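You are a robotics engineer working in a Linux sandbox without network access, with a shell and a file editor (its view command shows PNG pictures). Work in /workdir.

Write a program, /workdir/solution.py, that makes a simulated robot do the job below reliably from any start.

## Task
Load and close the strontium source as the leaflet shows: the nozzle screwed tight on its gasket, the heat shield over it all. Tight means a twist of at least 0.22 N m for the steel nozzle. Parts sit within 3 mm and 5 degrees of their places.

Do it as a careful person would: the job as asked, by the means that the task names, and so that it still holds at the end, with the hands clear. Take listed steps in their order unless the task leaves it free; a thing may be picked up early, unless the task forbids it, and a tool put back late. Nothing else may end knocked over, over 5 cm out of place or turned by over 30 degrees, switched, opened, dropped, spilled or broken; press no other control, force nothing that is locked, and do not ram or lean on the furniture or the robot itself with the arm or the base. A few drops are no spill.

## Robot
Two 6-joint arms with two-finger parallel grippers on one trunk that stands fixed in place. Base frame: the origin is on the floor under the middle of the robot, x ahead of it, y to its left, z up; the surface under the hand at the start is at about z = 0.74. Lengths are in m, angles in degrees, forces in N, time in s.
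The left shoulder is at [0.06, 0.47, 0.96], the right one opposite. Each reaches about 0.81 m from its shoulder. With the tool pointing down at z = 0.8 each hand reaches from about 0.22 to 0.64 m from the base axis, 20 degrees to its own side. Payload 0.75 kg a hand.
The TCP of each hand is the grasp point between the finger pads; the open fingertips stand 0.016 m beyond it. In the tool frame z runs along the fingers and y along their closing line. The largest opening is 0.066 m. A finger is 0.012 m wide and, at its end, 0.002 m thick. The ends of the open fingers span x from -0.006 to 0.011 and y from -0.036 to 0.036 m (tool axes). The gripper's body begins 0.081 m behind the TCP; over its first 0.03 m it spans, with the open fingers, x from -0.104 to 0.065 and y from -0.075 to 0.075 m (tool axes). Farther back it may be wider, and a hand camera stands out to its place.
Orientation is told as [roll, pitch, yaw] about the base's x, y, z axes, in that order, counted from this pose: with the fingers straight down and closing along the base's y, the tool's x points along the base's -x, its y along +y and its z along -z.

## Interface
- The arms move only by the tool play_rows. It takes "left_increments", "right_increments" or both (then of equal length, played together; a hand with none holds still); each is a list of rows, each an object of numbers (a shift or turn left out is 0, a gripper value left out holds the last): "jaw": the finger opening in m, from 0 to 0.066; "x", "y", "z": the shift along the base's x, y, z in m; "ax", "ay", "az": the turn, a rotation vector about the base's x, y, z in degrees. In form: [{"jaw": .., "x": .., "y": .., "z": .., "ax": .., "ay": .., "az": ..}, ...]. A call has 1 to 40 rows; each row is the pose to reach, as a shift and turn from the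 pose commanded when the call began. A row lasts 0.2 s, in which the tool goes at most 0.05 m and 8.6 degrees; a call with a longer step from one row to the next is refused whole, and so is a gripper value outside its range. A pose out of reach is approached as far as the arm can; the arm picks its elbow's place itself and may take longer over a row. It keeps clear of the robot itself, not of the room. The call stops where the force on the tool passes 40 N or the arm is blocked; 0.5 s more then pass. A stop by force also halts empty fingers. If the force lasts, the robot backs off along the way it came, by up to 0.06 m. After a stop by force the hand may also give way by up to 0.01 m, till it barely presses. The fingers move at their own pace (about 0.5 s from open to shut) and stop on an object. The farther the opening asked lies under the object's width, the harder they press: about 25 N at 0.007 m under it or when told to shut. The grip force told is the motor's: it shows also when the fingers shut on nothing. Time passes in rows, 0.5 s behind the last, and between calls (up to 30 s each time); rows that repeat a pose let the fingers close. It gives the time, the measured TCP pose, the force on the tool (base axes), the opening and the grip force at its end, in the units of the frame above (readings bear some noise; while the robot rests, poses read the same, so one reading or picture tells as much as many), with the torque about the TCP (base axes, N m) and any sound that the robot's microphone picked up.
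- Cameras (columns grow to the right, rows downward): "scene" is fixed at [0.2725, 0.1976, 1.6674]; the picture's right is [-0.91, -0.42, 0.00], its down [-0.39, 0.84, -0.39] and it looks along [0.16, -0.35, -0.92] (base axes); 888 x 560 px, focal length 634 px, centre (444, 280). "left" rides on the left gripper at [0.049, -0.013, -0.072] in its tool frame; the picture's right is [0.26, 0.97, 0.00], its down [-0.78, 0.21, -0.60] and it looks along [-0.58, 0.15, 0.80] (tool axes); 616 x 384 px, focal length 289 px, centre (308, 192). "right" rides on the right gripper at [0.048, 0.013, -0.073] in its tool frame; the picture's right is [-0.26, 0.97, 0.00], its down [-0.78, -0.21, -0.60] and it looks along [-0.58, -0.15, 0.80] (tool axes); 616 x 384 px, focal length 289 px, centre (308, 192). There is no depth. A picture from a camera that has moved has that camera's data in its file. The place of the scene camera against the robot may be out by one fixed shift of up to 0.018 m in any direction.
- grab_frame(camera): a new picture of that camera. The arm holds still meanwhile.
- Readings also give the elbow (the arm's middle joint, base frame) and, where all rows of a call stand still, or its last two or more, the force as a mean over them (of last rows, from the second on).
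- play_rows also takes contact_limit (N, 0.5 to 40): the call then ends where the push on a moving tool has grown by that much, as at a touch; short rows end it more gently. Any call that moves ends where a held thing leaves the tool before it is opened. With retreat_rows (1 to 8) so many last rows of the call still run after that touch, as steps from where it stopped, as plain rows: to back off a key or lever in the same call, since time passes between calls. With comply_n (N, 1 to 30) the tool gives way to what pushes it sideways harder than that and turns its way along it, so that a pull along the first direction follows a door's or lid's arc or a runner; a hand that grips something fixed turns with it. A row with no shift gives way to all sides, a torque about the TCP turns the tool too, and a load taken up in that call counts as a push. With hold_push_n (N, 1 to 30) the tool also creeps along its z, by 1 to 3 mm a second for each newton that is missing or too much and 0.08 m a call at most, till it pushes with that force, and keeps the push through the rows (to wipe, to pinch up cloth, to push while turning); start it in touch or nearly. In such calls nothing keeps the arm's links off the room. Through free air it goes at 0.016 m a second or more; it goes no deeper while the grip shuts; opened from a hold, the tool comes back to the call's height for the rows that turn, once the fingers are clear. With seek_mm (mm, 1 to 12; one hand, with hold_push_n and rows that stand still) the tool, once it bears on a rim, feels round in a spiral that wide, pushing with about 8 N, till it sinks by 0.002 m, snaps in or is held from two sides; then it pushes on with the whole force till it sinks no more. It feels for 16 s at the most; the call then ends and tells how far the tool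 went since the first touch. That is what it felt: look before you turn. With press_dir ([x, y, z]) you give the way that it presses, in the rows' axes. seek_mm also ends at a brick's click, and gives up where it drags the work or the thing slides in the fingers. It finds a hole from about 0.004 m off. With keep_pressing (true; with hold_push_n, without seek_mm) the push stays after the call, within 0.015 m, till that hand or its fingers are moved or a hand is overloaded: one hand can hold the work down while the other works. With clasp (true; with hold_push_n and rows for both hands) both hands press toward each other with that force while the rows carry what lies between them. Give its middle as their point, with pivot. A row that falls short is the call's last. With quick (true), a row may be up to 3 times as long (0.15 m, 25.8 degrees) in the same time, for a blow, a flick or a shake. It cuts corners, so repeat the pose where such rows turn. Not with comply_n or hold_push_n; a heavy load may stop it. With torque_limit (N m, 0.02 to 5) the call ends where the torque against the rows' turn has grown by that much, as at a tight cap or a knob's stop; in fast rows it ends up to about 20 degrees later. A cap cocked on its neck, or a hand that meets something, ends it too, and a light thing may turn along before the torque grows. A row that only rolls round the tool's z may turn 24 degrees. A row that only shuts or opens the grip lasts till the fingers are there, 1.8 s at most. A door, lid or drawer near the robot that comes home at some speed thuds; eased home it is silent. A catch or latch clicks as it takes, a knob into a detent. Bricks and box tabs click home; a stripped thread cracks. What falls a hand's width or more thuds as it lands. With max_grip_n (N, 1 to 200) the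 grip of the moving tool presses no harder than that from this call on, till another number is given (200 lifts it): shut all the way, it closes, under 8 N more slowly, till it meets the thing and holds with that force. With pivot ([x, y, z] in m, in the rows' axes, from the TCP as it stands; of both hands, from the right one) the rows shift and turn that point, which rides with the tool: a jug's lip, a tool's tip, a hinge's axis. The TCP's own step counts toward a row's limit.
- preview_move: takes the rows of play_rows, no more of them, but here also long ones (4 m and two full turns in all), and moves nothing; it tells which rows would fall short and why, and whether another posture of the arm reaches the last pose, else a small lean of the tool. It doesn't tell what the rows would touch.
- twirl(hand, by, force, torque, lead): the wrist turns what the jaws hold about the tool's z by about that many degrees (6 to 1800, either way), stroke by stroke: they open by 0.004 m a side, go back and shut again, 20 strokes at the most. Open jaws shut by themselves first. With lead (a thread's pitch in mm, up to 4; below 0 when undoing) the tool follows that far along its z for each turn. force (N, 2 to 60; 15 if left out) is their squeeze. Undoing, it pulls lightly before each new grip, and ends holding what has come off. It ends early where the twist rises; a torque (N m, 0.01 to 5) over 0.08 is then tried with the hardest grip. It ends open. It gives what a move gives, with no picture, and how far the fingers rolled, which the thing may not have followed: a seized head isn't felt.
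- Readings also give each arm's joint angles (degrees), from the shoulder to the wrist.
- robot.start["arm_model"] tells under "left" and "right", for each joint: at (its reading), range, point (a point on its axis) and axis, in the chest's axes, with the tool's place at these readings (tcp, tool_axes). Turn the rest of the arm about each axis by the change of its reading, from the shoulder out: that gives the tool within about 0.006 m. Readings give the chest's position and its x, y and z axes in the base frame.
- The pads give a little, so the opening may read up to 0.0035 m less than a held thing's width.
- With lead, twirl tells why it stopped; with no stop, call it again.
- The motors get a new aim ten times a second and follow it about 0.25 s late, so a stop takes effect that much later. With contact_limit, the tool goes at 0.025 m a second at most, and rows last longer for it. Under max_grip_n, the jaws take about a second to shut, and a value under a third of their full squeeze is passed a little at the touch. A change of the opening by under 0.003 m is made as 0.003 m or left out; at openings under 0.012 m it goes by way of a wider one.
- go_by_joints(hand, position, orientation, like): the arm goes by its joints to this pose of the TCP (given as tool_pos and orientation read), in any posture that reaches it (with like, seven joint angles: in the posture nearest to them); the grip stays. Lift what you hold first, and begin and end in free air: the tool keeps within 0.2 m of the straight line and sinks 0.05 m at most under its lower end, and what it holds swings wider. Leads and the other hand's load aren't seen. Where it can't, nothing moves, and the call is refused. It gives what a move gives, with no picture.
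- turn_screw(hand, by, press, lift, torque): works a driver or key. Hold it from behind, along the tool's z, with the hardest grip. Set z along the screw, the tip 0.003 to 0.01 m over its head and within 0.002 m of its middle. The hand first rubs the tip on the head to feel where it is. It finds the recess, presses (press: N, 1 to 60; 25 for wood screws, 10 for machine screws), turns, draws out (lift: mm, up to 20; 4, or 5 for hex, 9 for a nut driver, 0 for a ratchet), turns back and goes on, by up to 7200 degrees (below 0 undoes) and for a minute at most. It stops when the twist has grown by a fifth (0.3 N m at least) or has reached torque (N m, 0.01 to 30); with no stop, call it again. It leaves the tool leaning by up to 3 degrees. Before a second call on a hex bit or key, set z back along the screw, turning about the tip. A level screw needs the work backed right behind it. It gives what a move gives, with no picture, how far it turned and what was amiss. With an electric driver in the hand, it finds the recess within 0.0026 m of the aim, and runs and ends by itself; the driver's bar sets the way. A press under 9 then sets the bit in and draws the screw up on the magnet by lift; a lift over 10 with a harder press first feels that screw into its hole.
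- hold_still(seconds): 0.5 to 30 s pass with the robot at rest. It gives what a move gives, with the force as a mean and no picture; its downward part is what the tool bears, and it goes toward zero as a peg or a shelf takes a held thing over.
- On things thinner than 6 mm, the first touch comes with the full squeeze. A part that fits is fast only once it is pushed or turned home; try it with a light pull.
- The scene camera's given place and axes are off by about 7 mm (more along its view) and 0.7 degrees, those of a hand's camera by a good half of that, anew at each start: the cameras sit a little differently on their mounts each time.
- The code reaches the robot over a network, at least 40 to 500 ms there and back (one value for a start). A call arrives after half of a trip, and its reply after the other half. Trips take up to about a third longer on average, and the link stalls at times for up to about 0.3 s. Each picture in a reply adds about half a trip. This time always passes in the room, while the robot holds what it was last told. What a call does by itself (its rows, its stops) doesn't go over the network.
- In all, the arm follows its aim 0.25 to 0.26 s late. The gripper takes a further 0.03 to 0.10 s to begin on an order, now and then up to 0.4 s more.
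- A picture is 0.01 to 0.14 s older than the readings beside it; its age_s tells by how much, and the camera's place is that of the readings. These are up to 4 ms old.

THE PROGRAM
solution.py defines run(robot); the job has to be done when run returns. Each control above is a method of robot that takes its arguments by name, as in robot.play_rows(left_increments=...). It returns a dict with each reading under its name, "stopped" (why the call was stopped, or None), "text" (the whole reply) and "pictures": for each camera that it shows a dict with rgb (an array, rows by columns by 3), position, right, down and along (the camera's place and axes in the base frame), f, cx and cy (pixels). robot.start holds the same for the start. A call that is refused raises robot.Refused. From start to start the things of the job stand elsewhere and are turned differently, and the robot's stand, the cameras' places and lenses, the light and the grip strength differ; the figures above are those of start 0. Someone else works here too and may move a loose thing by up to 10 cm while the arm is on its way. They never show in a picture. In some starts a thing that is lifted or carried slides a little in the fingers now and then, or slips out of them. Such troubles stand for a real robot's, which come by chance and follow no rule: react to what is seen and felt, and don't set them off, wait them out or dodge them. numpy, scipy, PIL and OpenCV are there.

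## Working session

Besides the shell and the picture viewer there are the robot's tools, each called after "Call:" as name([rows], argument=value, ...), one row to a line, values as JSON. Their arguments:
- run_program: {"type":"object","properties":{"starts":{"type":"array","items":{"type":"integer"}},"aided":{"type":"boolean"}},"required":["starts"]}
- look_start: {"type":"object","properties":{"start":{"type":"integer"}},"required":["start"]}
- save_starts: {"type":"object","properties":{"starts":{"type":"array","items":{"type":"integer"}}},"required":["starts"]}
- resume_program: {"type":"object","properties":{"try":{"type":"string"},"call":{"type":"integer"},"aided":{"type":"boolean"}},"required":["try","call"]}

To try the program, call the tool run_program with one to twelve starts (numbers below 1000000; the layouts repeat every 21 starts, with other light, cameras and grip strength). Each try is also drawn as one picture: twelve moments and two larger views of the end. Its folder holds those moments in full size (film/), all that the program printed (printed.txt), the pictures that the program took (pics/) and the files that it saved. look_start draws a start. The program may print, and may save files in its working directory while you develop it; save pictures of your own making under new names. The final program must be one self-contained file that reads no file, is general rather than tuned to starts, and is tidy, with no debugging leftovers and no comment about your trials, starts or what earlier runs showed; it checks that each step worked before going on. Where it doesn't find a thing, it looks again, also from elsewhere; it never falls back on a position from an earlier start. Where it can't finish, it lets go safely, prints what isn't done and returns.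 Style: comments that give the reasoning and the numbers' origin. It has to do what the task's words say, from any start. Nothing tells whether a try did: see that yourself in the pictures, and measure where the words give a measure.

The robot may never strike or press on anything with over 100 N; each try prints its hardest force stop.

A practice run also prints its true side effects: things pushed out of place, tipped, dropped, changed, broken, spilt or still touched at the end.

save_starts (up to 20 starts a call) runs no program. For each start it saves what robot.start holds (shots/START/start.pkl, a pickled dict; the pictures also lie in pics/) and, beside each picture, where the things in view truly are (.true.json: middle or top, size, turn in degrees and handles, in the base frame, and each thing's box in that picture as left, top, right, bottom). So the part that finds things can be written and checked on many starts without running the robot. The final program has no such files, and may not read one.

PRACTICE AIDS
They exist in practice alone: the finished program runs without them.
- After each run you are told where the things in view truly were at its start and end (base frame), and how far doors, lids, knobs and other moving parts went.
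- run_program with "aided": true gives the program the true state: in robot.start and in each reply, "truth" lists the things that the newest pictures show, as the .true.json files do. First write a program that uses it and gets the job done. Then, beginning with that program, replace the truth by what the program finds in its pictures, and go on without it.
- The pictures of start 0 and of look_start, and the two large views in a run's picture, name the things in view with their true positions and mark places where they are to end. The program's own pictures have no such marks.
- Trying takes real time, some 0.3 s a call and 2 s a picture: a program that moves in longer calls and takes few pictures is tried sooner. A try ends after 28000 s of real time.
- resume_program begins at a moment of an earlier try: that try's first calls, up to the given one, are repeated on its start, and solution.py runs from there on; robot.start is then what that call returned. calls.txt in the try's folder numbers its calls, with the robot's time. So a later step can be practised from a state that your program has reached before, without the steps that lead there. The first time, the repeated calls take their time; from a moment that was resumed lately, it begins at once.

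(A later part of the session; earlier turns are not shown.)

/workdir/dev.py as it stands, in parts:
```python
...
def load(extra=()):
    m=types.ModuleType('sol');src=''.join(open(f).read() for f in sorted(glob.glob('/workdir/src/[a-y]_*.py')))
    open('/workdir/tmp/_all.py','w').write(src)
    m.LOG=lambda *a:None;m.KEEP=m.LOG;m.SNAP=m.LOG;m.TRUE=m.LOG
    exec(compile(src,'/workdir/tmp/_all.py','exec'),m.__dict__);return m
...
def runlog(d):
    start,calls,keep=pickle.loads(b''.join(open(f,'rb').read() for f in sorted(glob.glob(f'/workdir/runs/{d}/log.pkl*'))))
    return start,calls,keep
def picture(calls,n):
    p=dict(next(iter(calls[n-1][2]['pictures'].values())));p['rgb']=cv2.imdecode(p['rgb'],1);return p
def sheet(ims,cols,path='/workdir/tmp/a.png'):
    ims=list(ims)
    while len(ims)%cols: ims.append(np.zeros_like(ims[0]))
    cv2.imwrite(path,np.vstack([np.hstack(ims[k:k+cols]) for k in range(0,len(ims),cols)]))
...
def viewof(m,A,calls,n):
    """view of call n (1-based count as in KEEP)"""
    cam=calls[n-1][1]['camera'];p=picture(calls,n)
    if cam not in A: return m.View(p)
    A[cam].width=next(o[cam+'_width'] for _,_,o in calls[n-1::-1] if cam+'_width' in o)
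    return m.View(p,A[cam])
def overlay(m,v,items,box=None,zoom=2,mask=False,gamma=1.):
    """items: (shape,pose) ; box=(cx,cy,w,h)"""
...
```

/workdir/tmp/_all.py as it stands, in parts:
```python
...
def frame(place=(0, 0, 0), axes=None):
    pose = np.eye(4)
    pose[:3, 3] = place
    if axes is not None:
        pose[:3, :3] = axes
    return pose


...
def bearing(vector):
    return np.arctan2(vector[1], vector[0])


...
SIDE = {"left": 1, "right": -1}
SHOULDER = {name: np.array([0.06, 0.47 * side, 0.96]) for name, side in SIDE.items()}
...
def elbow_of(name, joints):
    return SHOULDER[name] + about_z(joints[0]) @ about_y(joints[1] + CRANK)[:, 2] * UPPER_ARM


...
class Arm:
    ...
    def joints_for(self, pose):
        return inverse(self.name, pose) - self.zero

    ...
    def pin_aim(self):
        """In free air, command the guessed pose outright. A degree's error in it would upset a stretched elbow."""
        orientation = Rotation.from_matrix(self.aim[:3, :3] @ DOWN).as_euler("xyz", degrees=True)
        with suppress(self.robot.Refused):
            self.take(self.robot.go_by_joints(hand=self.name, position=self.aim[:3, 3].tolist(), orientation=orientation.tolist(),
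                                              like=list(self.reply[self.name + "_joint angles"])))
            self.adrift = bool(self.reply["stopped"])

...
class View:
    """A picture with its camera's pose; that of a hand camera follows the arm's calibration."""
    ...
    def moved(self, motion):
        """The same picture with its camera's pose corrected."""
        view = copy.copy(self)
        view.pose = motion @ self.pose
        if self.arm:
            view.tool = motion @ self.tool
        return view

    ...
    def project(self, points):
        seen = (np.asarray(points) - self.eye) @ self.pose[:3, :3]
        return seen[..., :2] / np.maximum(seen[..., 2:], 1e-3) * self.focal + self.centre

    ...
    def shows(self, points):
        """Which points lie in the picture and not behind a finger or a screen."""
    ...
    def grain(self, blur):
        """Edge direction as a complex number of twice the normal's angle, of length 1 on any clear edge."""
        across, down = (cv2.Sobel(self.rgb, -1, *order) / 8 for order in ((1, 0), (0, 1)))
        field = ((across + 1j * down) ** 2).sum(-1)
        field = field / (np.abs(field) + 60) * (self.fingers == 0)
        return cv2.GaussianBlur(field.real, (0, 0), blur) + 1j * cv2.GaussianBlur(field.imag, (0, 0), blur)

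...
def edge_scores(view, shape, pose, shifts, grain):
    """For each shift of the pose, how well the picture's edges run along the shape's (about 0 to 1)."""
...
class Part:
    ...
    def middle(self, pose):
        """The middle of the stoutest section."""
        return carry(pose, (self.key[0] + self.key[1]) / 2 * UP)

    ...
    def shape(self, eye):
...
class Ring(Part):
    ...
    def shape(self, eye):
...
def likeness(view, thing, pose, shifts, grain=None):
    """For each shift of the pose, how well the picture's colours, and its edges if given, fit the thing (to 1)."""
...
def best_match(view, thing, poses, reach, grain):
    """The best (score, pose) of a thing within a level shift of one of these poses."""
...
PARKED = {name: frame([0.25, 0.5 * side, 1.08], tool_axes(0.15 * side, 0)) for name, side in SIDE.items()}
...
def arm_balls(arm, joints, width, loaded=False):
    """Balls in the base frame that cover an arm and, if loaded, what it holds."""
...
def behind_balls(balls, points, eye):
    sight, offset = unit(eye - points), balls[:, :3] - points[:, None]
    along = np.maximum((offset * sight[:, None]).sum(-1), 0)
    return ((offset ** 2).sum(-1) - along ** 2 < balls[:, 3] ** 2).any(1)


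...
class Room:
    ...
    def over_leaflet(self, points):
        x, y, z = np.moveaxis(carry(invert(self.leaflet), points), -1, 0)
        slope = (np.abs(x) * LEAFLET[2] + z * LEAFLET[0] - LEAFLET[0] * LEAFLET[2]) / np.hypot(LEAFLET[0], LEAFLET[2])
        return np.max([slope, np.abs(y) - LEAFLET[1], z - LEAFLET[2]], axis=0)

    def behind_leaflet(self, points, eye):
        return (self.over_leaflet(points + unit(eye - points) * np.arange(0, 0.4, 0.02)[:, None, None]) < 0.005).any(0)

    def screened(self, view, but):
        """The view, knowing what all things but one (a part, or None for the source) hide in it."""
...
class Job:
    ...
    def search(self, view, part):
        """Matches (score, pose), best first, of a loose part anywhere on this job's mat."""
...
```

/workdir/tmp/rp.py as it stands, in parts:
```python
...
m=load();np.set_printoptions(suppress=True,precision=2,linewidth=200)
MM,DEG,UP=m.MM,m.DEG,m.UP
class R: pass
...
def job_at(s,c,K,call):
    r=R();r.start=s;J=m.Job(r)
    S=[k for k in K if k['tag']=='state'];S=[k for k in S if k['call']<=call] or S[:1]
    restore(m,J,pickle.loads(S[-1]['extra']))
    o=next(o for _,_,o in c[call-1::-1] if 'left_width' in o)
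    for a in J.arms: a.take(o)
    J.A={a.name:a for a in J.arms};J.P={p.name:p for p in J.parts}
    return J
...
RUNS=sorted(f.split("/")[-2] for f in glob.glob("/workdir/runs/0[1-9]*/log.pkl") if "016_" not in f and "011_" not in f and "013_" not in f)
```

```bash
cd /workdir; awk '/== shield/{f=1} f' runs/018_start42/log.txt | grep -v "route\|anchor" | head -24 | cut -c1-180; grep -n "survey shield" runs/018_start42/log.txt | head -8; cat tmp/show.py; python3 tmp/show2.py 888 2 018_start45:5:5 018_start42:5:5 018_start45:10:10 018_start45:13:13; sed -n 260,373p src/c_vision.py
```

```text
[565] == shield
[568]       visit left cost 0.07 dist 0.251 lean 5 [-37. -11. 123.  -2.  63.  29.]
[570]    sight shield score 0.09 share 0.11 [-15.2  17.1   0.3]
[576]    survey shield [286. 263. 740.] tilt 0 score 0.30
[576]       visit left cost 0.20 dist 0.251 lean 5 [-44. -14. 126.   2.  62. -10.]
[578]    sight shield score 0.21 share 0.39 [-26.3  14.3  -0. ]
[582]    survey shield [434. -20. 740.] tilt 0 score 0.25
[582]    plan shield right 15 cost 0.3
[582]       visit right cost 0.17 dist 0.226 lean 15 [ 60.  52.  34. -17.  93.  83.]
[584]    sight shield score 0.18 share 0.23 [-22.1 -20.   -0.6]
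[588]    survey shield [ 457. -148.  740.] tilt 0 score 0.21
[588]    plan shield right 15 cost 0.3
[588]       visit right cost 0.01 dist 0.226 lean 25 [ 38.   8. 113.   1.  34. -10.]
[590]    sight shield score 0.20 share 0.34 [-25.3   5.3   1.2]
[594] TROUBLE the shield is not to be found
[597]    survey shield [317. 263. 740.] tilt 0 score 0.20
[597]       visit left cost 0.07 dist 0.251 lean 5 [-36.  -9. 121.  -2.  63.  30.]
[599]    sight shield score 0.17 share 0.09 [-24.3  19.5   0. ]
[605]    survey shield [284. 263. 740.] tilt 0 score 0.29
[605]       visit left cost 0.20 dist 0.251 lean 5 [-44. -14. 126.   2.  62. -10.]
[607]    sight shield score 0.22 share 0.39 [-23.9   3.3  -0.9]
[611]    survey shield [434. -20. 740.] tilt 0 score 0.24
[611]    plan shield right 15 cost 0.3
[611]       visit right cost 0.12 dist 0.226 lean 5 [54. 53. 30. -7. 95. 70.]
2:[5]    survey shield [299. 283. 740.] tilt 0 score 0.22
78:[40]    survey shield [306. 265. 740.] tilt 0 score 0.21
649:[576]    survey shield [286. 263. 740.] tilt 0 score 0.30
655:[582]    survey shield [434. -20. 740.] tilt 0 score 0.25
662:[588]    survey shield [ 457. -148.  740.] tilt 0 score 0.21
670:[597]    survey shield [317. 263. 740.] tilt 0 score 0.20
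676:[605]    survey shield [284. 263. 740.] tilt 0 score 0.29
682:[611]    survey shield [434. -20. 740.] tilt 0 score 0.24
import sys; sys.path.insert(0,'/workdir/tmp')
from close import *
import pickle
def state(d,call=10**9):
    s,c,K=runlog(d);A=fakearms(m,s)
    st=pickle.loads([k for k in K if k['tag']=='state' and k['call']<=call][-1]['extra'])
    for a,x in zip(A.values(),st['arms']): a.zero,a.mount=x['zero'],x['mount']
    return s,c,K,A,st
if __name__=='__main__':
    d,lo,hi=sys.argv[1],int(sys.argv[2]),int(sys.argv[3]);w=int(sys.argv[4]) if len(sys.argv)>4 else 130;cols=int(sys.argv[5]) if len(sys.argv)>5 else 5
    s,c,K,A,st=state(d);P={p.name:p for p in m.make_parts()};ims=[];size=1300//cols
    for k in K:
        if k['tag'] in('held','sight','seated') and lo<=k['call']<=hi:
            n=max(i+1 for i in range(k['call']) if c[i][0]=='grab_frame' and c[i][1]['camera']==k['arm'])
            v=viewof(m,A,c,n);v=v.moved(k['pose']@m.invert(v.pose));p=P[k['extra'][0]];pose=k['extra'][1];q=v.project(p.middle(pose))
            z=overlay(m,v,[(p.shape,pose)] if len(sys.argv)<7 else [],(q[0],q[1],w,w),size/w+1e-6,False,.8)[:size,:size].copy();cv2.putText(z,'%d %s'%(n,k['arm']),(3,14),0,.5,(0,0,255));ims.append(z)
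    sheet(ims,cols)
        slope, offset = np.vstack(slopes), np.concatenate(offsets)
        # Neighbouring samples share their errors, so each counts as if it were a pixel or more off.
        sigma, step, away = max(1.0, reach / 2), np.zeros(6), gap(expected, pose)
        for scale in (reach, reach / 2, reach / 4, reach / 4, reach / 4):
            weight = 1 / (1 + ((offset - slope @ step) / scale) ** 2) / sigma ** 2
            information = slope.T * weight @ slope
            step = np.linalg.solve(information + prior, slope.T * weight @ offset - prior @ away)
        pose = nudged(pose, step)
    good = (np.abs(offset - slope @ step) < 0.8).sum()
    return Fit(pose, information, good / max(total, 1), total)


def finger_shape(width):
    rows = []
    for start, direction, length, outward in FINGER_EDGES:
        points = (np.array(start) + np.outer(np.linspace(0, length, 4 + length // 2), direction)) * MM + [0, width / 2, 0]
        for mirror in ([1, -1, 1], [1, 1, 1]):
            rows.append(edge(points * mirror, unit(np.multiply(direction, mirror)), np.multiply(outward, mirror), ANY))
    return lambda eye: np.vstack(rows)


def unmasked(view):
    view = copy.copy(view)
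    view.fingers = np.zeros_like(view.fingers)
    return view


def find_mount(views):
    """A hand camera's rough pose in the tool frame, from views of the empty fingers.

    It sits up to 9 mm across its line of sight and 16 mm along it from its given place. At any one opening
    other edges of the fingers fit nearly as well as their outline, so the views must be at several.
    """
    shifts = np.vstack([grid(10 * MM, 0.8 * MM) + depth * MM * UP for depth in range(-16, 17)])
    scores = sum(edge_scores(view, finger_shape(view.width), view.tool, shifts @ view.pose[:3, :3].T, view.grain(1.5))
                 for view in map(unmasked, views))
    return views[0].arm.mount @ frame(-shifts[scores.argmax()])


def fit_fingers(view):
    """Fit the empty fingers in a hand camera's view; the fit's pose is the tool's."""
    return fit_shape([unmasked(view)], finger_shape(view.width), view.tool, [2 * MM] * 3 + [0.4 * DEG] * 3, (4, 3, 2, 2))


# ------------------------------------------------------------------ source
# Sizes measured in calibrated hand-camera pictures. The source's frame lies in the middle of the
# copper body's top face, its y axis through the two heater holes.

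BODY_RADIUS, BODY_HEIGHT, BODY_TOP = 35 * MM, 36.3 * MM, TABLE + 74 * MM
NECK_RADIUS, NECK_HEIGHT, BORE_RADIUS = 13.35 * MM, 14.2 * MM, 9.2 * MM
HOLES = np.array([[0, -27.25, 0], [0, 27.25, 0]]) * MM
FLANGE_RADIUS = 51.5 * MM
SCREWS = np.array([(x, y, 0) for x in (-51, 51) for y in (-51, 51)]) * MM      # in the corners of the base plate
DOTS = np.array([46 * MM * level(k * np.pi / 4) - BODY_HEIGHT * UP for k in range(8)])


def source_shape(eye, marks=True):
    """The source's edges; without its marks (holes and dots) it looks the same however it is turned."""
    foot = circle(-BODY_HEIGHT * UP, BODY_RADIUS, 50, WARM)
    flange = np.vstack([circle(-BODY_HEIGHT * UP, FLANGE_RADIUS, 40)] + [circle(dot, 3 * MM, 8, DARK) for dot in DOTS if marks])
    rows = np.vstack([circle((0, 0, 0), BODY_RADIUS, 60), foot[((eye - foot[:, :3]) * foot[:, 6:9]).sum(1) > 0],
                      flanks(eye, BODY_RADIUS, -BODY_HEIGHT, 0, 6, WARM),
                      flange[~behind(flange[:, :3], eye, BODY_RADIUS + 1.5 * MM, -BODY_HEIGHT, 0)]]
                     + [circle(hole, 4.05 * MM, 10, DARK) for hole in HOLES if marks])
    rows = rows[~behind(rows[:, :3], eye, NECK_RADIUS + 1.5 * MM, 0, NECK_HEIGHT)]
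    return np.vstack([rows, circle(NECK_HEIGHT * UP, NECK_RADIUS, 24), circle(NECK_HEIGHT * UP, BORE_RADIUS, 18, DARK)])


def plain_source_shape(eye):
    return source_shape(eye, marks=False)


def source_turn(view, pose):
    """Turn the source's pose about its axis until the two holes and the flange's dots fall on dark spots."""
    grey = view.rgb.mean(-1)
    size = 3 * MM / norm(pose[:3, 3] - view.eye) * view.focal
    spots = cv2.GaussianBlur(grey, (0, 0), size * 0.5) - cv2.GaussianBlur(grey, (0, 0), size * 1.5)

    def darkness(angle):
        turned = pose @ frame(axes=about_z(angle))
        eye, marks = carry(invert(turned), view.eye), np.vstack([HOLES, HOLES, DOTS])
        marks = marks[~behind(marks, eye, BODY_RADIUS, -BODY_HEIGHT, 0) & ~behind(marks, eye, NECK_RADIUS, 0, NECK_HEIGHT)]
        return view.sample(view.project(carry(turned, marks)), spots).sum()

    return pose @ frame(axes=about_z(min(np.arange(-90, 90, 1.5) * DEG, key=darkness)))


def first_source_fit(view, pose):
    """Fit the source in a view whose camera may still be centimetres and several degrees off."""
    sight = pose[:3, 3] - view.eye
    across = grid(0.06, 0.008 * norm(sight)) @ view.pose[:3, :3].T
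    shifts = np.vstack([across + sight * farther for farther in np.arange(-0.15, 0.16, 0.03)])
    scores = edge_scores(view, plain_source_shape, pose, shifts, view.grain(2.0))
    fits = []
    for index in peaks(shifts, scores, 0.008, 8):
        start = fit_shape([view], plain_source_shape, shifted(pose, shifts[index]), [0.01] * 3 + [4 * DEG] * 3,
                          (6, 5, 4, 3)).pose
        fits.append(fit_shape([view], source_shape, source_turn(view, start), [0.01] * 3 + [5 * DEG] * 3))
    return max(fits, key=lambda fit: fit.share)


def source_from_above(view):
    """Find the source in the scene picture, anywhere that the hands can work."""
    red, green, blue = np.moveaxis(view.rgb, -1, 0)
    copper = np.clip((red - green) / (red + 20) / 0.25, 0, 1) * np.clip(((red - blue) / (red + 20) - 0.3) / 0.2, 0, 1)
    grain, best = view.grain(1.0), []
    for tile in grid(0.3, 0.08) + [0.47, 0, BODY_TOP]:
        shifts = grid(0.06, 2 * MM)
        scores = edge_scores(view, plain_source_shape, frame(tile), shifts, grain)
        ring = circle(tile, 25 * MM, 16)[:, :3]
        scores += 0.3 * view.pick(view.project(ring + shifts[:, None]), copper).mean(1)
        best.append((scores.max(), tile + shifts[scores.argmax()]))
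    score, place = max(best, key=lambda found: found[0])
    return source_turn(view, frame(place)), scoreTraceback (most recent call last):
  File "/workdir/tmp/show2.py", line 6, in <module>
    s,c,K,A,st=state(d);P={p.name:p for p in m.make_parts()}
               ~~~~~^^^
  File "/workdir/tmp/show.py", line 6, in state
    st=pickle.loads([k for k in K if k['tag']=='state' and k['call']<=call][-1]['extra'])
                    ~~~~~~~~~~~~~~~~~~~~~~~~~~~~~~~~~~~~~~~~~~~~~~~~~~~~~~~^^^^
IndexError: list index out of range
```

View /workdir/tmp/a.png

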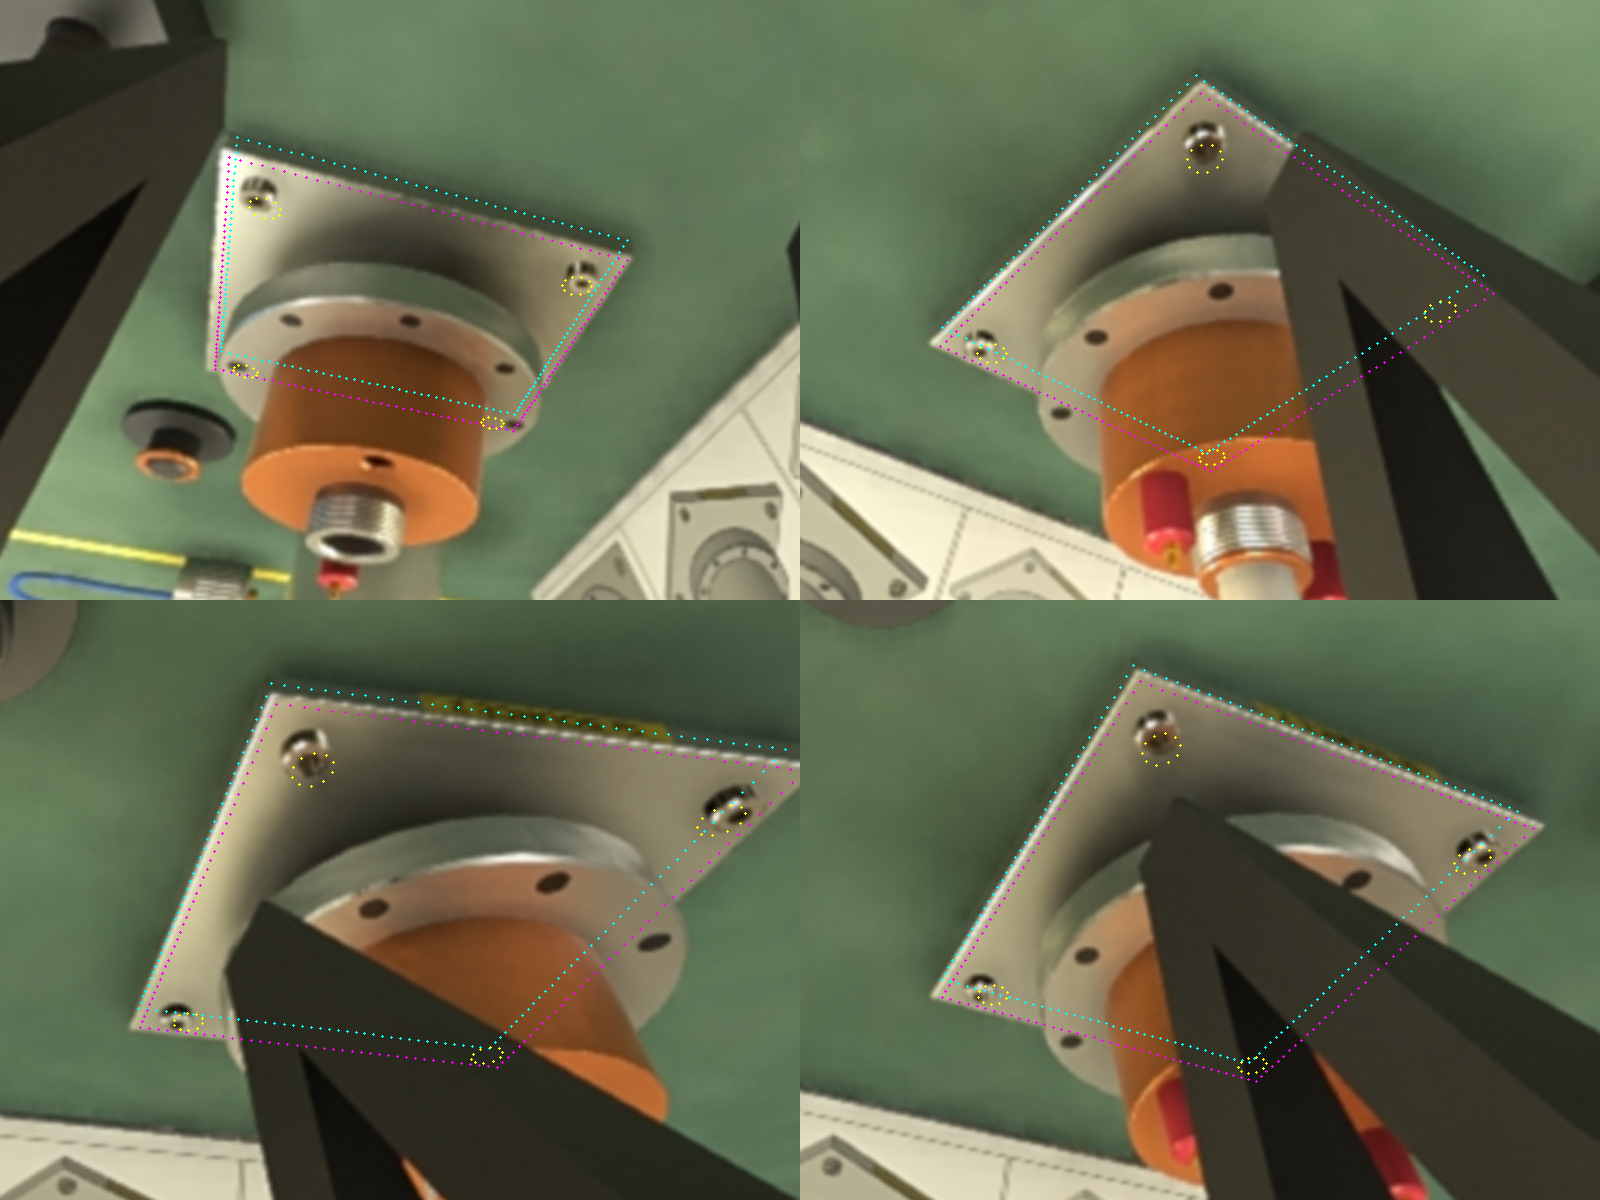

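```bash
cd /workdir/tmp; cat > pics.py <<'EOF'
from rp import *
import cv2
ims=[]
for a in sys.argv[2:]:
    run,call=a.split(':');s,c,K=runlog(run)
    for n,p in c[int(call)-1][2]['pictures'].items():
        im=p['rgb'] if p['rgb'].ndim==3 else cv2.imdecode(p['rgb'],1)
        z=np.zeros((560,888,3),np.uint8);z[:im.shape[0],:im.shape[1]]=im[:560,:888];cv2.putText(z,a+' '+n,(3,14),0,.5,(255,0,0));ims.append(z)
        print(a,n,p['position'],p['along'],p['f'])
sheet(ims,int(sys.argv[1]))
EOF
python3 pics.py 2 018_start45:5 018_start42:5 018_start45:10 018_start45:13
```

```text
018_start45:5 scene [ 0.15 -0.65  1.46] [ 0.45  0.63 -0.64] 769.3
018_start42:5 scene [-0.1   0.45  1.82] [ 0.45 -0.46 -0.77] 769.3
018_start45:13 left [0.44 0.1  1.04] [ 0.63 -0.38 -0.68] 288.9
```

View /workdir/tmp/a.png

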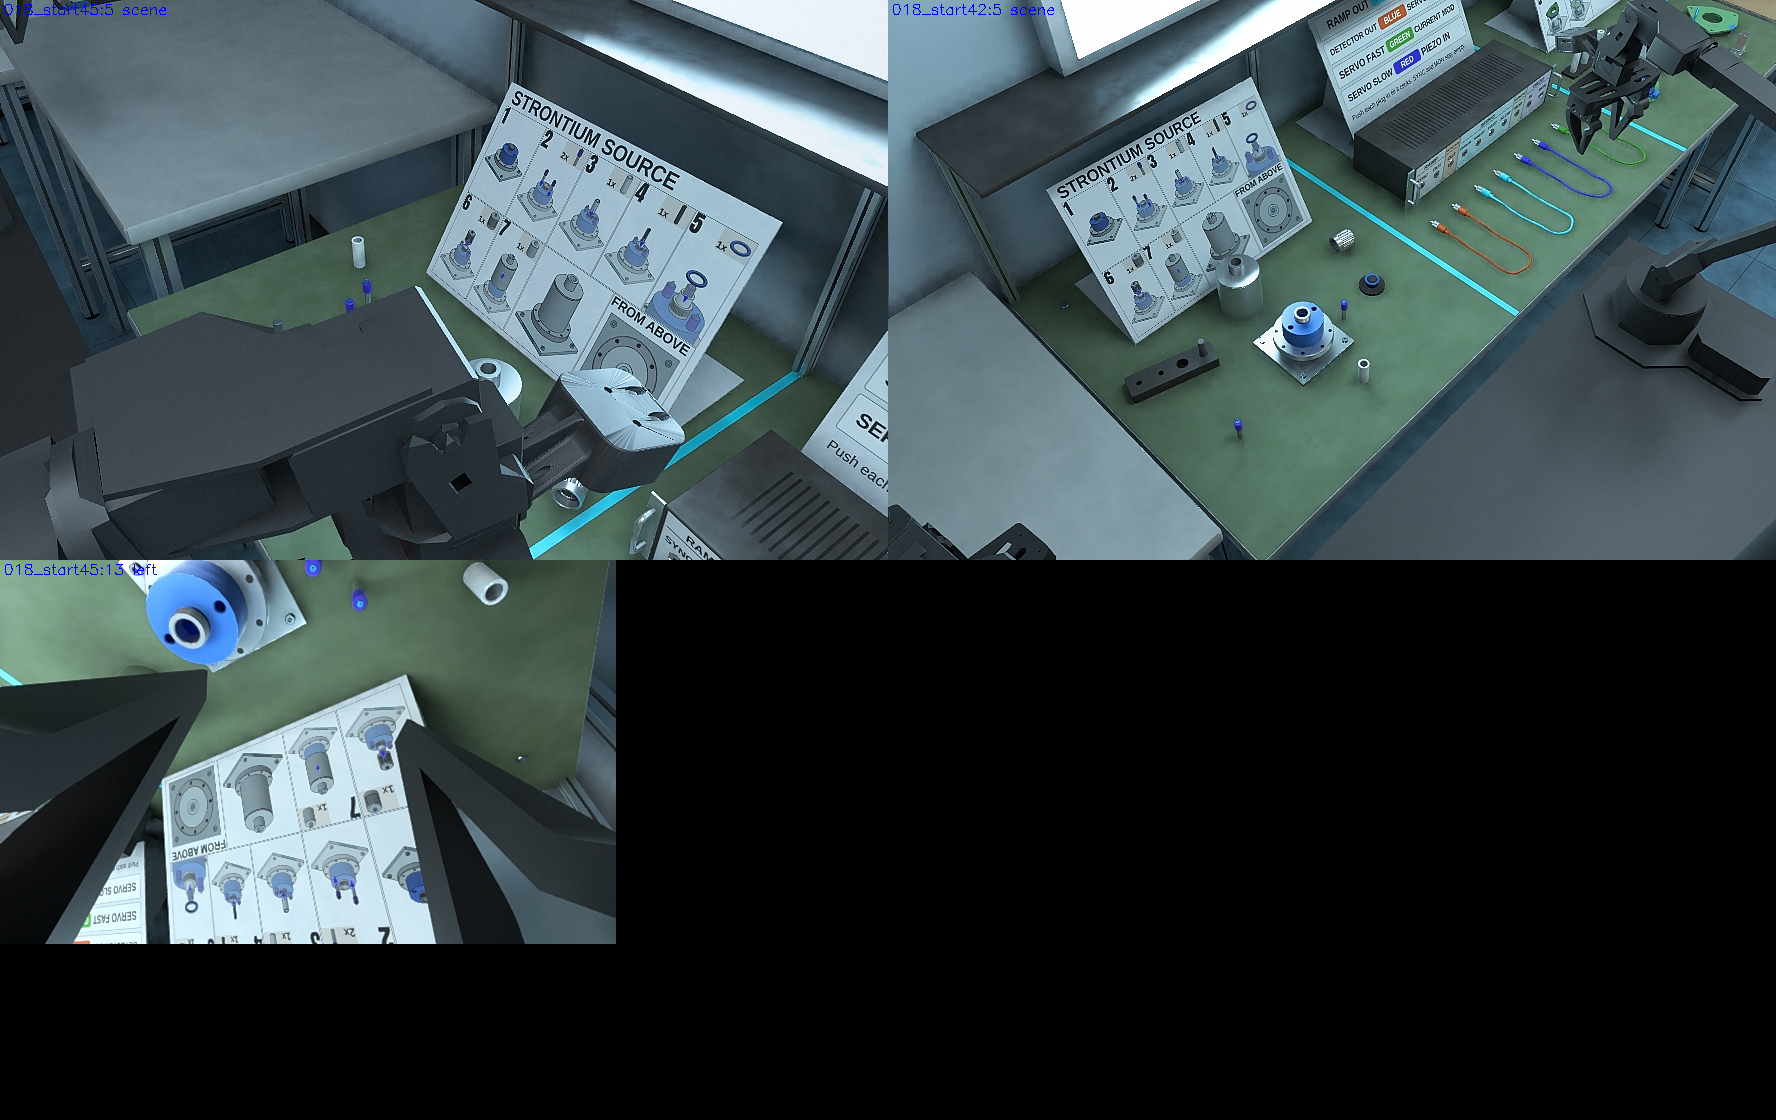

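```bash
cd /workdir/tmp; cat ../src/d_calib.py; cat > t8.py <<'EOF'
from rp import *
E={}
for f in glob.glob('/workdir/shots/*/start.pkl'):
    p=pickle.load(open(f,'rb'))['pictures']['scene'];E[int(f.split('/')[-2])]=(p['position'],p['along'],p['f'])
for r in RUNS:
    i=int(r.split('start')[1])
    if i not in E: p=runlog(r)[0]['pictures']['scene'];E[i]=(p['position'],p['along'],p['f'])
pickle.dump(E,open('eyes.pkl','wb'))
print('; '.join('%d %s %d'%(i,np.array(E[i][0]),E[i][2]) for i in sorted(E)))
EOF
python3 t8.py; cat b_scene.py
```

```text
# ------------------------------------------------------------- calibration

# How far the joints may be from their readings (one sigma): the wrist's rolls are off the most.
ZERO_SPREAD = np.array([1.5, 1.0, 1.0, 3.0, 2.0, 4.0]) * DEG
MOUNT_SPREAD = np.array([4 * MM] * 3 + [0.25 * DEG] * 3)
# The source's height is known; the scene camera tells its place and turn only roughly.
SOURCE_SPREAD = np.array([0.03, 0.03, 0.5 * MM, 10 * DEG])


class Calibration:
    """Finds the joints' offsets, the cameras' mounts and the source's pose from views of source and fingers."""

    def __init__(self, arms, source):
        self.arms, self.sights = arms, []
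        self.source = source
        self.values = np.r_[source[:2, 3], BODY_TOP, bearing(source[:3, 0]), np.zeros(24)]
        self.expected = self.values.copy()

    def add(self, view, fit, fingers=False):
        spin = np.kron(np.eye(2), view.pose[:3, :3].T)
        # The readings' rounding and the joints' creep add about 0.2 mm and 0.08 degrees to each view.
        spread = np.linalg.inv(spin @ fit.information @ spin.T + np.eye(6)) + np.diag([0.2 * MM] * 3 + [0.08 * DEG] * 3) ** 2
        self.sights.append((view.arm, None if fingers else view.joints, invert(view.pose) @ fit.pose,
                            np.linalg.cholesky(np.linalg.inv(spread)).T))

    def unpack(self, values):
        parts = {arm: values[4 + 12 * k:16 + 12 * k] for k, arm in enumerate(self.arms)}
        return frame(values[:3], about_z(values[3])), parts

    def misses(self, values):
        source, parts = self.unpack(values)
        from_tool = {arm: invert(nudged(arm.given_mount, part[6:])) for arm, part in parts.items()}
        rows = []
        for arm, joints, seen, white in self.sights:
            in_tool = np.eye(4) if joints is None else invert(forward(arm.name, joints + parts[arm][:6])) @ source
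            rows.append(white @ gap(seen, from_tool[arm] @ in_tool))
        return np.concatenate(rows)

    def solve(self):
        """Gauss-Newton steps, in which views that disagree with the rest count less and less."""
        prior = np.diag(np.r_[SOURCE_SPREAD, ZERO_SPREAD, MOUNT_SPREAD, ZERO_SPREAD, MOUNT_SPREAD] ** -2.0)
        for tolerance in (1e3, 30, 6, 3, 3):
            miss = self.misses(self.values)
            slope = np.array([self.misses(self.values + step) - miss for step in np.eye(28) * 1e-6]).T / 1e-6
            weight = 1 / (1 + (miss / tolerance) ** 2)
            self.values = self.values - np.linalg.solve(slope.T * weight @ slope + prior,
                                                        slope.T * weight @ miss + prior @ (self.values - self.expected))
        self.source, parts = self.unpack(self.values)
        for arm, part in parts.items():
            arm.zero, arm.mount = part[:6], nudged(arm.given_mount, part[6:])
0 [0.27 0.2  1.67] 634; 1 [-0.    0.23  2.02] 769; 2 [0.12 0.26 1.72] 634; 3 [ 0.27 -0.28  1.72] 632; 4 [0.18 0.06 1.7 ] 608; 5 [ 0.26 -0.01  1.72] 583; 6 [ 0.18 -0.25  1.79] 650; 7 [ 0.21 -0.02  1.69] 678; 8 [ 0.26 -0.05  1.79] 579; 9 [0.14 0.21 1.7 ] 525; 10 [ 0.1  -0.17  1.74] 667; 11 [0.1  0.08 2.07] 769; 12 [ 0.02 -0.05  1.69] 746; 13 [0.12 0.3  2.  ] 769; 14 [ 0.11 -0.02  2.04] 769; 15 [ 0.21 -0.24  1.7 ] 769; 16 [0.2  0.03 1.74] 573; 17 [ 0.05 -0.18  2.06] 762; 18 [0.34 0.23 1.79] 669; 19 [ 0.25 -0.07  1.73] 607; 20 [0.06 0.12 1.7 ] 669; 21 [0.29 0.15 1.69] 611; 22 [0.29 0.19 1.72] 556; 23 [ 0.24 -0.04  1.74] 581; 24 [ 0.24 -0.09  1.74] 632; 25 [ 0.02 -0.12  2.01] 769; 26 [0.15 0.26 2.01] 769; 27 [0.2  0.   1.79] 529; 28 [0.12 0.74 1.4 ] 769; 29 [0.21 0.35 1.94] 769; 30 [0.06 0.14 1.68] 714; 31 [ 0.12 -0.19  1.73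] 702; 32 [0.08 0.25 2.05] 769; 33 [ 0.13 -0.04  1.73] 698; 34 [0.32 0.22 1.7 ] 687; 35 [0.27 0.19 1.67] 769; 36 [0.25 0.19 1.72] 622; 37 [0.19 0.15 1.74] 619; 38 [ 0.22 -0.1   1.74] 514; 39 [ 0.31 -0.27  1.74] 769; 42 [-0.1   0.45  1.82] 769; 44 [0.02 0.26 2.06] 769; 45 [ 0.15 -0.65  1.46] 769; 46 [ 0.25 -0.06  1.71] 625; 47 [0.23 0.08 1.71] 556; 48 [0.28 0.17 1.76] 769; 49 [0.26 0.41 1.68] 769; 50 [0.09 0.3  2.05] 769; 53 [0.01 0.06 2.05] 769; 55 [0.21 0.17 1.68] 683; 57 [ 0.08 -0.15  2.05] 769; 60 [0.31 0.03 1.81] 507; 62 [ 0.3  -0.1   1.75] 548
from rp import *
import json
def check(J,v,T,tag,B=None):
    t0=time.time();out=[]
    for p in J.parts:
        if p not in J.seated: p.pose=None
    J.survey(v);dt=time.time()-t0
    for p in J.parts:
        if p in J.seated: continue
        ts=[t for t in T if t['name'].endswith(p.name.split()[-1])];vis=[t for t in ts if B is None or not m.behind_balls(B,np.array([t['centre']]),v.eye)[0]]
        dist=lambda P:min([m.norm((np.array(t['centre'])-m.carry(P,p.length/2*UP))[:2]) for t in ts],default=9)
        d=dist(p.pose) if p.pose is not None else 9;fl=''
        if p is J.nozzle and d<.035:
            a=m.wrap(m.bearing(p.pose[:3,2])-ts[0]['yaw']*DEG)/DEG;fl='a%d'%a if abs(a)>25 else ''
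        other=max([sc for sc,P in J.search(v,p) if dist(P)>.04],default=0)
        out.append('%s %s'%(p.name[:3],('%.2f/%.2f%s'%(p.score,other,fl) if d<.035 else ('WRONG%.2f'%p.score if p.pose is not None else 'MISS')+('' if len(vis)>=1+('heater' in p.name) else '(hid)'))))
    print(tag,' | '.join(out),'%.1fs'%dt,flush=True)
if sys.argv[1]=='runs':
    for d in RUNS:
        s,c,K=runlog(d)
        if not any(k['tag']=='state' for k in K): continue
        n0=next(k['call'] for k in K if k['tag']=='state');J=job_at(s,c,K,n0);n=next(i+1 for i in range(n0,len(c)) if c[i][0]=='grab_frame' and c[i][1]['camera']=='scene')
        check(J,m.View(picture(c,n)).moved(m.frame(J.scene_error)),[t for t in c[n-1][2]['truth'] if 'centre' in t],d)
else:
  for i in range(int(sys.argv[1]),40,2):
    s=pickle.load(open(f'/workdir/shots/{i}/start.pkl','rb'));v=m.View(s['pictures']['scene']);J=m.Job(types.SimpleNamespace(start=s));room=J.room
    T=[t for t in json.load(open(f'/workdir/shots/{i}/pics/000_scene.true.json'))['things'] if 'centre' in t]
    room.source,sc=m.source_from_above(v)
    if sc<.5: continue
    room.leaflet=m.find_leaflet(v,room.source)[1]
    B=np.vstack([m.arm_balls(a,a.joints,.066) for a in J.arms]);B[:,3]+=.01
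    check(J,v,T,i,B)
```

Call:
save_starts(starts=[40,41,43,51,52,54,56,58,59,61,63,64,65,66,67,68,69,70,71,72])

```text
shots/40: start.pkl, pics/000_scene.true.json, pics/000_right.true.json, pics/000_left.true.json
shots/41: start.pkl, pics/000_scene.true.json, pics/000_right.true.json, pics/000_left.true.json
shots/43: start.pkl, pics/000_scene.true.json, pics/000_right.true.json, pics/000_left.true.json
shots/51: start.pkl, pics/000_scene.true.json, pics/000_right.true.json, pics/000_left.true.json
shots/52: start.pkl, pics/000_scene.true.json, pics/000_right.true.json, pics/000_left.true.json
shots/54: start.pkl, pics/000_scene.true.json, pics/000_right.true.json, pics/000_left.true.json
shots/56: start.pkl, pics/000_scene.true.json, pics/000_right.true.json, pics/000_left.true.json
shots/58: start.pkl, pics/000_scene.true.json, pics/000_right.true.json, pics/000_left.true.json
shots/59: start.pkl, pics/000_scene.true.json, pics/000_right.true.json, pics/000_left.true.json
shots/61: start.pkl, pics/000_scene.true.json, pics/000_right.true.json, pics/000_left.true.json
shots/63: start.pkl, pics/000_scene.true.json, pics/000_right.true.json, pics/000_left.true.json
shots/64: start.pkl, pics/000_scene.true.json, pics/000_right.true.json, pics/000_left.true.json
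shots/65: start.pkl, pics/000_scene.true.json, pics/000_right.true.json, pics/000_left.true.json
shots/66: start.pkl, pics/000_scene.true.json, pics/000_right.true.json, pics/000_left.true.json
shots/67: start.pkl, pics/000_scene.true.json, pics/000_right.true.json, pics/000_left.true.json
shots/68: start.pkl, pics/000_scene.true.json, pics/000_right.true.json, pics/000_left.true.json
shots/69: start.pkl, pics/000_scene.true.json, pics/000_right.true.json, pics/000_left.true.json
shots/70: start.pkl, pics/000_scene.true.json, pics/000_right.true.json, pics/000_left.true.json
shots/71: start.pkl, pics/000_scene.true.json, pics/000_right.true.json, pics/000_left.true.json
shots/72: start.pkl, pics/000_scene.true.json, pics/000_right.true.json, pics/000_left.true.json
```

Call:
save_starts(starts=[73,74,75,76,77,78,79,80,81,82,83,84,85,86,87,88,89,90,91,92])

```text
shots/73: start.pkl, pics/000_scene.true.json, pics/000_right.true.json, pics/000_left.true.json
shots/74: start.pkl, pics/000_scene.true.json, pics/000_right.true.json, pics/000_left.true.json
shots/75: start.pkl, pics/000_scene.true.json, pics/000_right.true.json, pics/000_left.true.json
shots/76: start.pkl, pics/000_scene.true.json, pics/000_right.true.json, pics/000_left.true.json
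shots/77: start.pkl, pics/000_scene.true.json, pics/000_right.true.json, pics/000_left.true.json
shots/78: start.pkl, pics/000_scene.true.json, pics/000_right.true.json, pics/000_left.true.json
shots/79: start.pkl, pics/000_scene.true.json, pics/000_right.true.json, pics/000_left.true.json
shots/80: start.pkl, pics/000_scene.true.json, pics/000_right.true.json, pics/000_left.true.json
shots/81: start.pkl, pics/000_scene.true.json, pics/000_right.true.json, pics/000_left.true.json
shots/82: start.pkl, pics/000_scene.true.json, pics/000_right.true.json, pics/000_left.true.json
shots/83: start.pkl, pics/000_scene.true.json, pics/000_right.true.json, pics/000_left.true.json
shots/84: start.pkl, pics/000_scene.true.json, pics/000_right.true.json, pics/000_left.true.json
shots/85: start.pkl, pics/000_scene.true.json, pics/000_right.true.json, pics/000_left.true.json
shots/86: start.pkl, pics/000_scene.true.json, pics/000_right.true.json, pics/000_left.true.json
shots/87: start.pkl, pics/000_scene.true.json, pics/000_right.true.json, pics/000_left.true.json
shots/88: start.pkl, pics/000_scene.true.json, pics/000_right.true.json, pics/000_left.true.json
shots/89: start.pkl, pics/000_scene.true.json, pics/000_right.true.json, pics/000_left.true.json
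shots/90: start.pkl, pics/000_scene.true.json, pics/000_right.true.json, pics/000_left.true.json
shots/91: start.pkl, pics/000_scene.true.json, pics/000_right.true.json, pics/000_left.true.json
shots/92: start.pkl, pics/000_scene.true.json, pics/000_right.true.json, pics/000_left.true.json
```

Call:
save_starts(starts=[93,94,95,96,97,98,99,100,101,102,103,104,105,106,107,108,109,110,111,112])

```text
shots/93: start.pkl, pics/000_scene.true.json, pics/000_right.true.json, pics/000_left.true.json
shots/94: start.pkl, pics/000_scene.true.json, pics/000_right.true.json, pics/000_left.true.json
shots/95: start.pkl, pics/000_scene.true.json, pics/000_right.true.json, pics/000_left.true.json
shots/96: start.pkl, pics/000_scene.true.json, pics/000_right.true.json, pics/000_left.true.json
shots/97: start.pkl, pics/000_scene.true.json, pics/000_right.true.json, pics/000_left.true.json
shots/98: start.pkl, pics/000_scene.true.json, pics/000_right.true.json, pics/000_left.true.json
shots/99: start.pkl, pics/000_scene.true.json, pics/000_right.true.json, pics/000_left.true.json
shots/100: start.pkl, pics/000_scene.true.json, pics/000_right.true.json, pics/000_left.true.json
shots/101: start.pkl, pics/000_scene.true.json, pics/000_right.true.json, pics/000_left.true.json
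shots/102: start.pkl, pics/000_scene.true.json, pics/000_right.true.json, pics/000_left.true.json
shots/103: start.pkl, pics/000_scene.true.json, pics/000_right.true.json, pics/000_left.true.json
shots/104: start.pkl, pics/000_scene.true.json, pics/000_right.true.json, pics/000_left.true.json
shots/105: start.pkl, pics/000_scene.true.json, pics/000_right.true.json, pics/000_left.true.json
shots/106: start.pkl, pics/000_scene.true.json, pics/000_right.true.json, pics/000_left.true.json
shots/107: start.pkl, pics/000_scene.true.json, pics/000_right.true.json, pics/000_left.true.json
shots/108: start.pkl, pics/000_scene.true.json, pics/000_right.true.json, pics/000_left.true.json
shots/109: start.pkl, pics/000_scene.true.json, pics/000_right.true.json, pics/000_left.true.json
shots/110: start.pkl, pics/000_scene.true.json, pics/000_right.true.json, pics/000_left.true.json
shots/111: start.pkl, pics/000_scene.true.json, pics/000_right.true.json, pics/000_left.true.json
shots/112: start.pkl, pics/000_scene.true.json, pics/000_right.true.json, pics/000_left.true.json
```

```bash
cd /workdir/tmp; python3 t8.py > /dev/null; cat > t9.py <<'EOF'
from rp import *
E=pickle.load(open('eyes.pkl','rb'))
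r=R();r.start=pickle.load(open('/workdir/shots/0/start.pkl','rb'));J=m.Job(r)
pts=np.array([(x,y,.76) for x in np.arange(.27,.7,.04) for y in np.arange(-.38,.47,.04)])
def balls(a,q):
    e=m.elbow_of(a.name,q);up=np.c_[np.linspace(m.SHOULDER[a.name],e,6),np.full(6,.06)]
    return np.vstack([m.arm_balls(a,q,.066),up])+[0,0,0,.01]
for a in J.arms: print(a.joints_for(m.PARKED[a.name])/DEG)
for i in sorted(E):
    eye=np.array(E[i][0]);out=[]
    for a in J.arms:
        q=a.joints_for(m.PARKED[a.name]);sd=m.SIDE[a.name]
        out.append([round(100*m.behind_balls(balls(a,q+np.eye(6)[0]*w*sd*DEG),pts,eye).mean()) for w in (0,30,60,90,-60,-100)])
    if max(o[0] for o in out)>0 or E[i][1][2]>-.8: print(i,eye,np.array(E[i][1]),round(E[i][2]),out)
print(len(E))
EOF
python3 t9.py
```

```text
[  8.97 -31.55 115.3    0.    96.25   0.38]
[ -8.97 -31.55 115.3    0.    96.25  -0.38]
28 [0.12 0.74 1.4 ] [ 0.43 -0.66 -0.62] 769 [[79, 99, 33, 0, 21, 0], [0, 0, 0, 0, 0, 0]]
29 [0.21 0.35 1.94] [ 0.16 -0.4  -0.9 ] 769 [[1, 0, 0, 0, 3, 0], [0, 0, 0, 0, 0, 0]]
42 [-0.1   0.45  1.82] [ 0.45 -0.46 -0.77] 769 [[7, 1, 1, 7, 26, 8], [0, 0, 0, 0, 0, 0]]
45 [ 0.15 -0.65  1.46] [ 0.45  0.63 -0.64] 769 [[0, 0, 0, 0, 0, 0], [74, 23, 0, 0, 29, 0]]
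49 [0.26 0.41 1.68] [ 0.25 -0.32 -0.91] 769 [[2, 0, 0, 0, 2, 0], [0, 0, 0, 0, 0, 0]]
52 [0.2  0.47 1.86] [ 0.2  -0.4  -0.89] 769 [[3, 0, 0, 0, 4, 0], [0, 0, 0, 0, 0, 0]]
59 [0.06 0.38 1.85] [ 0.3  -0.39 -0.87] 769 [[2, 0, 0, 0, 11, 0], [0, 0, 0, 0, 0, 0]]
71 [0.19 0.42 1.92] [ 0.17 -0.45 -0.88] 769 [[2, 0, 0, 0, 4, 0], [0, 0, 0, 0, 0, 0]]
91 [0.24 0.44 1.67] [ 0.27 -0.35 -0.9 ] 769 [[3, 0, 0, 0, 3, 0], [0, 0, 0, 0, 0, 0]]
113
```

```bash
cd /workdir/tmp; cat > t10.py <<'EOF'
from rp import *
s,c,K=runlog('018_start42')
J=job_at(s,c,K,566);S=J.shield;P=m.frame([.617-.003,-.069,.74]);ims=[]
print(J.room.leaflet[:3,3],m.bearing(J.room.leaflet[:3,0])/DEG,J.room.over_leaflet(P[:3,3]))
for n in range(566,595):
    if c[n-1][0]=='grab_frame':
        cam=c[n-1][1]['camera']
        if cam=='scene': v=m.View(picture(c,n)).moved(m.frame(J.scene_error))
        else: v=viewof(m,J.A,c,n)
        v=J.room.screened(v,S);g=v.grain(2.0)
        sc,Q=m.best_match(v,S,[P],.015,g);z=np.zeros((1,3))
        print(n,cam,'%.2f'%sc,Q[:3,3],'like',m.likeness(v,S,Q,z),'edge',m.edge_scores(v,S.shape,Q,z,g),'shown',v.shows(P[None,:3,3]+.054*UP),J.room.behind_leaflet(P[None,:3,3]+.054*UP,v.eye),[(round(float(a),2),b[:2,3]) for a,b in J.search(v,S)[:3]])
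        q=v.project(S.middle(Q))
        if 0<q[0]<v.size[0] and 0<q[1]<v.size[1]: ims.append(overlay(m,v,[(S.shape,Q)],(q[0],q[1],100,100),3))
sheet(ims[-6:]+ims[:1],4)
EOF
python3 t10.py
```

```text
[ 0.77 -0.09  0.74] 1.0 0.05805798769562613
568 scene 0.16 [ 0.61 -0.07  0.74] like [0.1] edge [0.23] shown [ True] [False] [(0.18, array([0.31, 0.27])), (0.11, array([0.51, 0.09])), (0.06, array([0.37, 0.26]))]
570 left 0.02 [ 0.62 -0.08  0.74] like [-0.17] edge [0.17] shown [ True] [False] [(0.16, array([ 0.62, -0.14])), (0.1, array([ 0.64, -0.17])), (0.08, array([0.61, 0.13]))]
572 scene 0.16 [ 0.61 -0.07  0.74] like [0.1] edge [0.23] shown [ True] [False] [(0.18, array([0.31, 0.27])), (0.11, array([0.51, 0.09])), (0.06, array([0.37, 0.26]))]
573 scene 0.16 [ 0.61 -0.07  0.74] like [0.1] edge [0.23] shown [ True] [False] [(0.18, array([0.31, 0.27])), (0.11, array([0.51, 0.09])), (0.06, array([0.37, 0.26]))]
575 left 0.00 [ 0.61 -0.09  0.74] like [0.] edge [0.] shown [False] [False] [(0.27, array([0.29, 0.26])), (0.2, array([ 0.38, -0.02])), (0.11, array([ 0.38, -0.03]))]
578 left -0.06 [ 0.61 -0.06  0.74] like [-0.3] edge [0.18] shown [ True] [False] [(0.38, array([0.22, 0.11])), (0.33, array([0.22, 0.1 ])), (0.22, array([0.49, 0.27]))]
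581 left 0.09 [ 0.61 -0.07  0.74] like [-0.14] edge [0.33] shown [ True] [False] [(0.25, array([ 0.43, -0.02])), (0.19, array([ 0.38, -0.02])), (0.16, array([ 0.51, -0.05]))]
584 right -0.00 [ 0.62 -0.06  0.74] like [-0.22] edge [0.26] shown [ True] [False] [(0.14, array([ 0.41, -0.04])), (0.02, array([0.53, 0.08])), (0.01, array([ 0.69, -0.04]))]
587 right 0.07 [ 0.61 -0.06  0.74] like [-0.01] edge [0.18] shown [ True] [False] [(0.2, array([ 0.46, -0.15])), (0.19, array([ 0.43, -0.14])), (0.13, array([ 0.44, -0.25]))]
590 right 0.01 [ 0.61 -0.07  0.74] like [-0.26] edge [0.29] shown [ True] [False] [(0.17, array([ 0.69, -0.26])), (0.12, array([ 0.6 , -0.27])), (0.08, array([ 0.43, -0.25]))]
593 right -0.04 [ 0.61 -0.08  0.74] like [-0.04] edge [-0.03] shown [ True] [False] [(0.08, array([ 0.67, -0.24])), (0.06, array([ 0.39, -0.04])), (0.06, array([0.67, 0.09]))]
```

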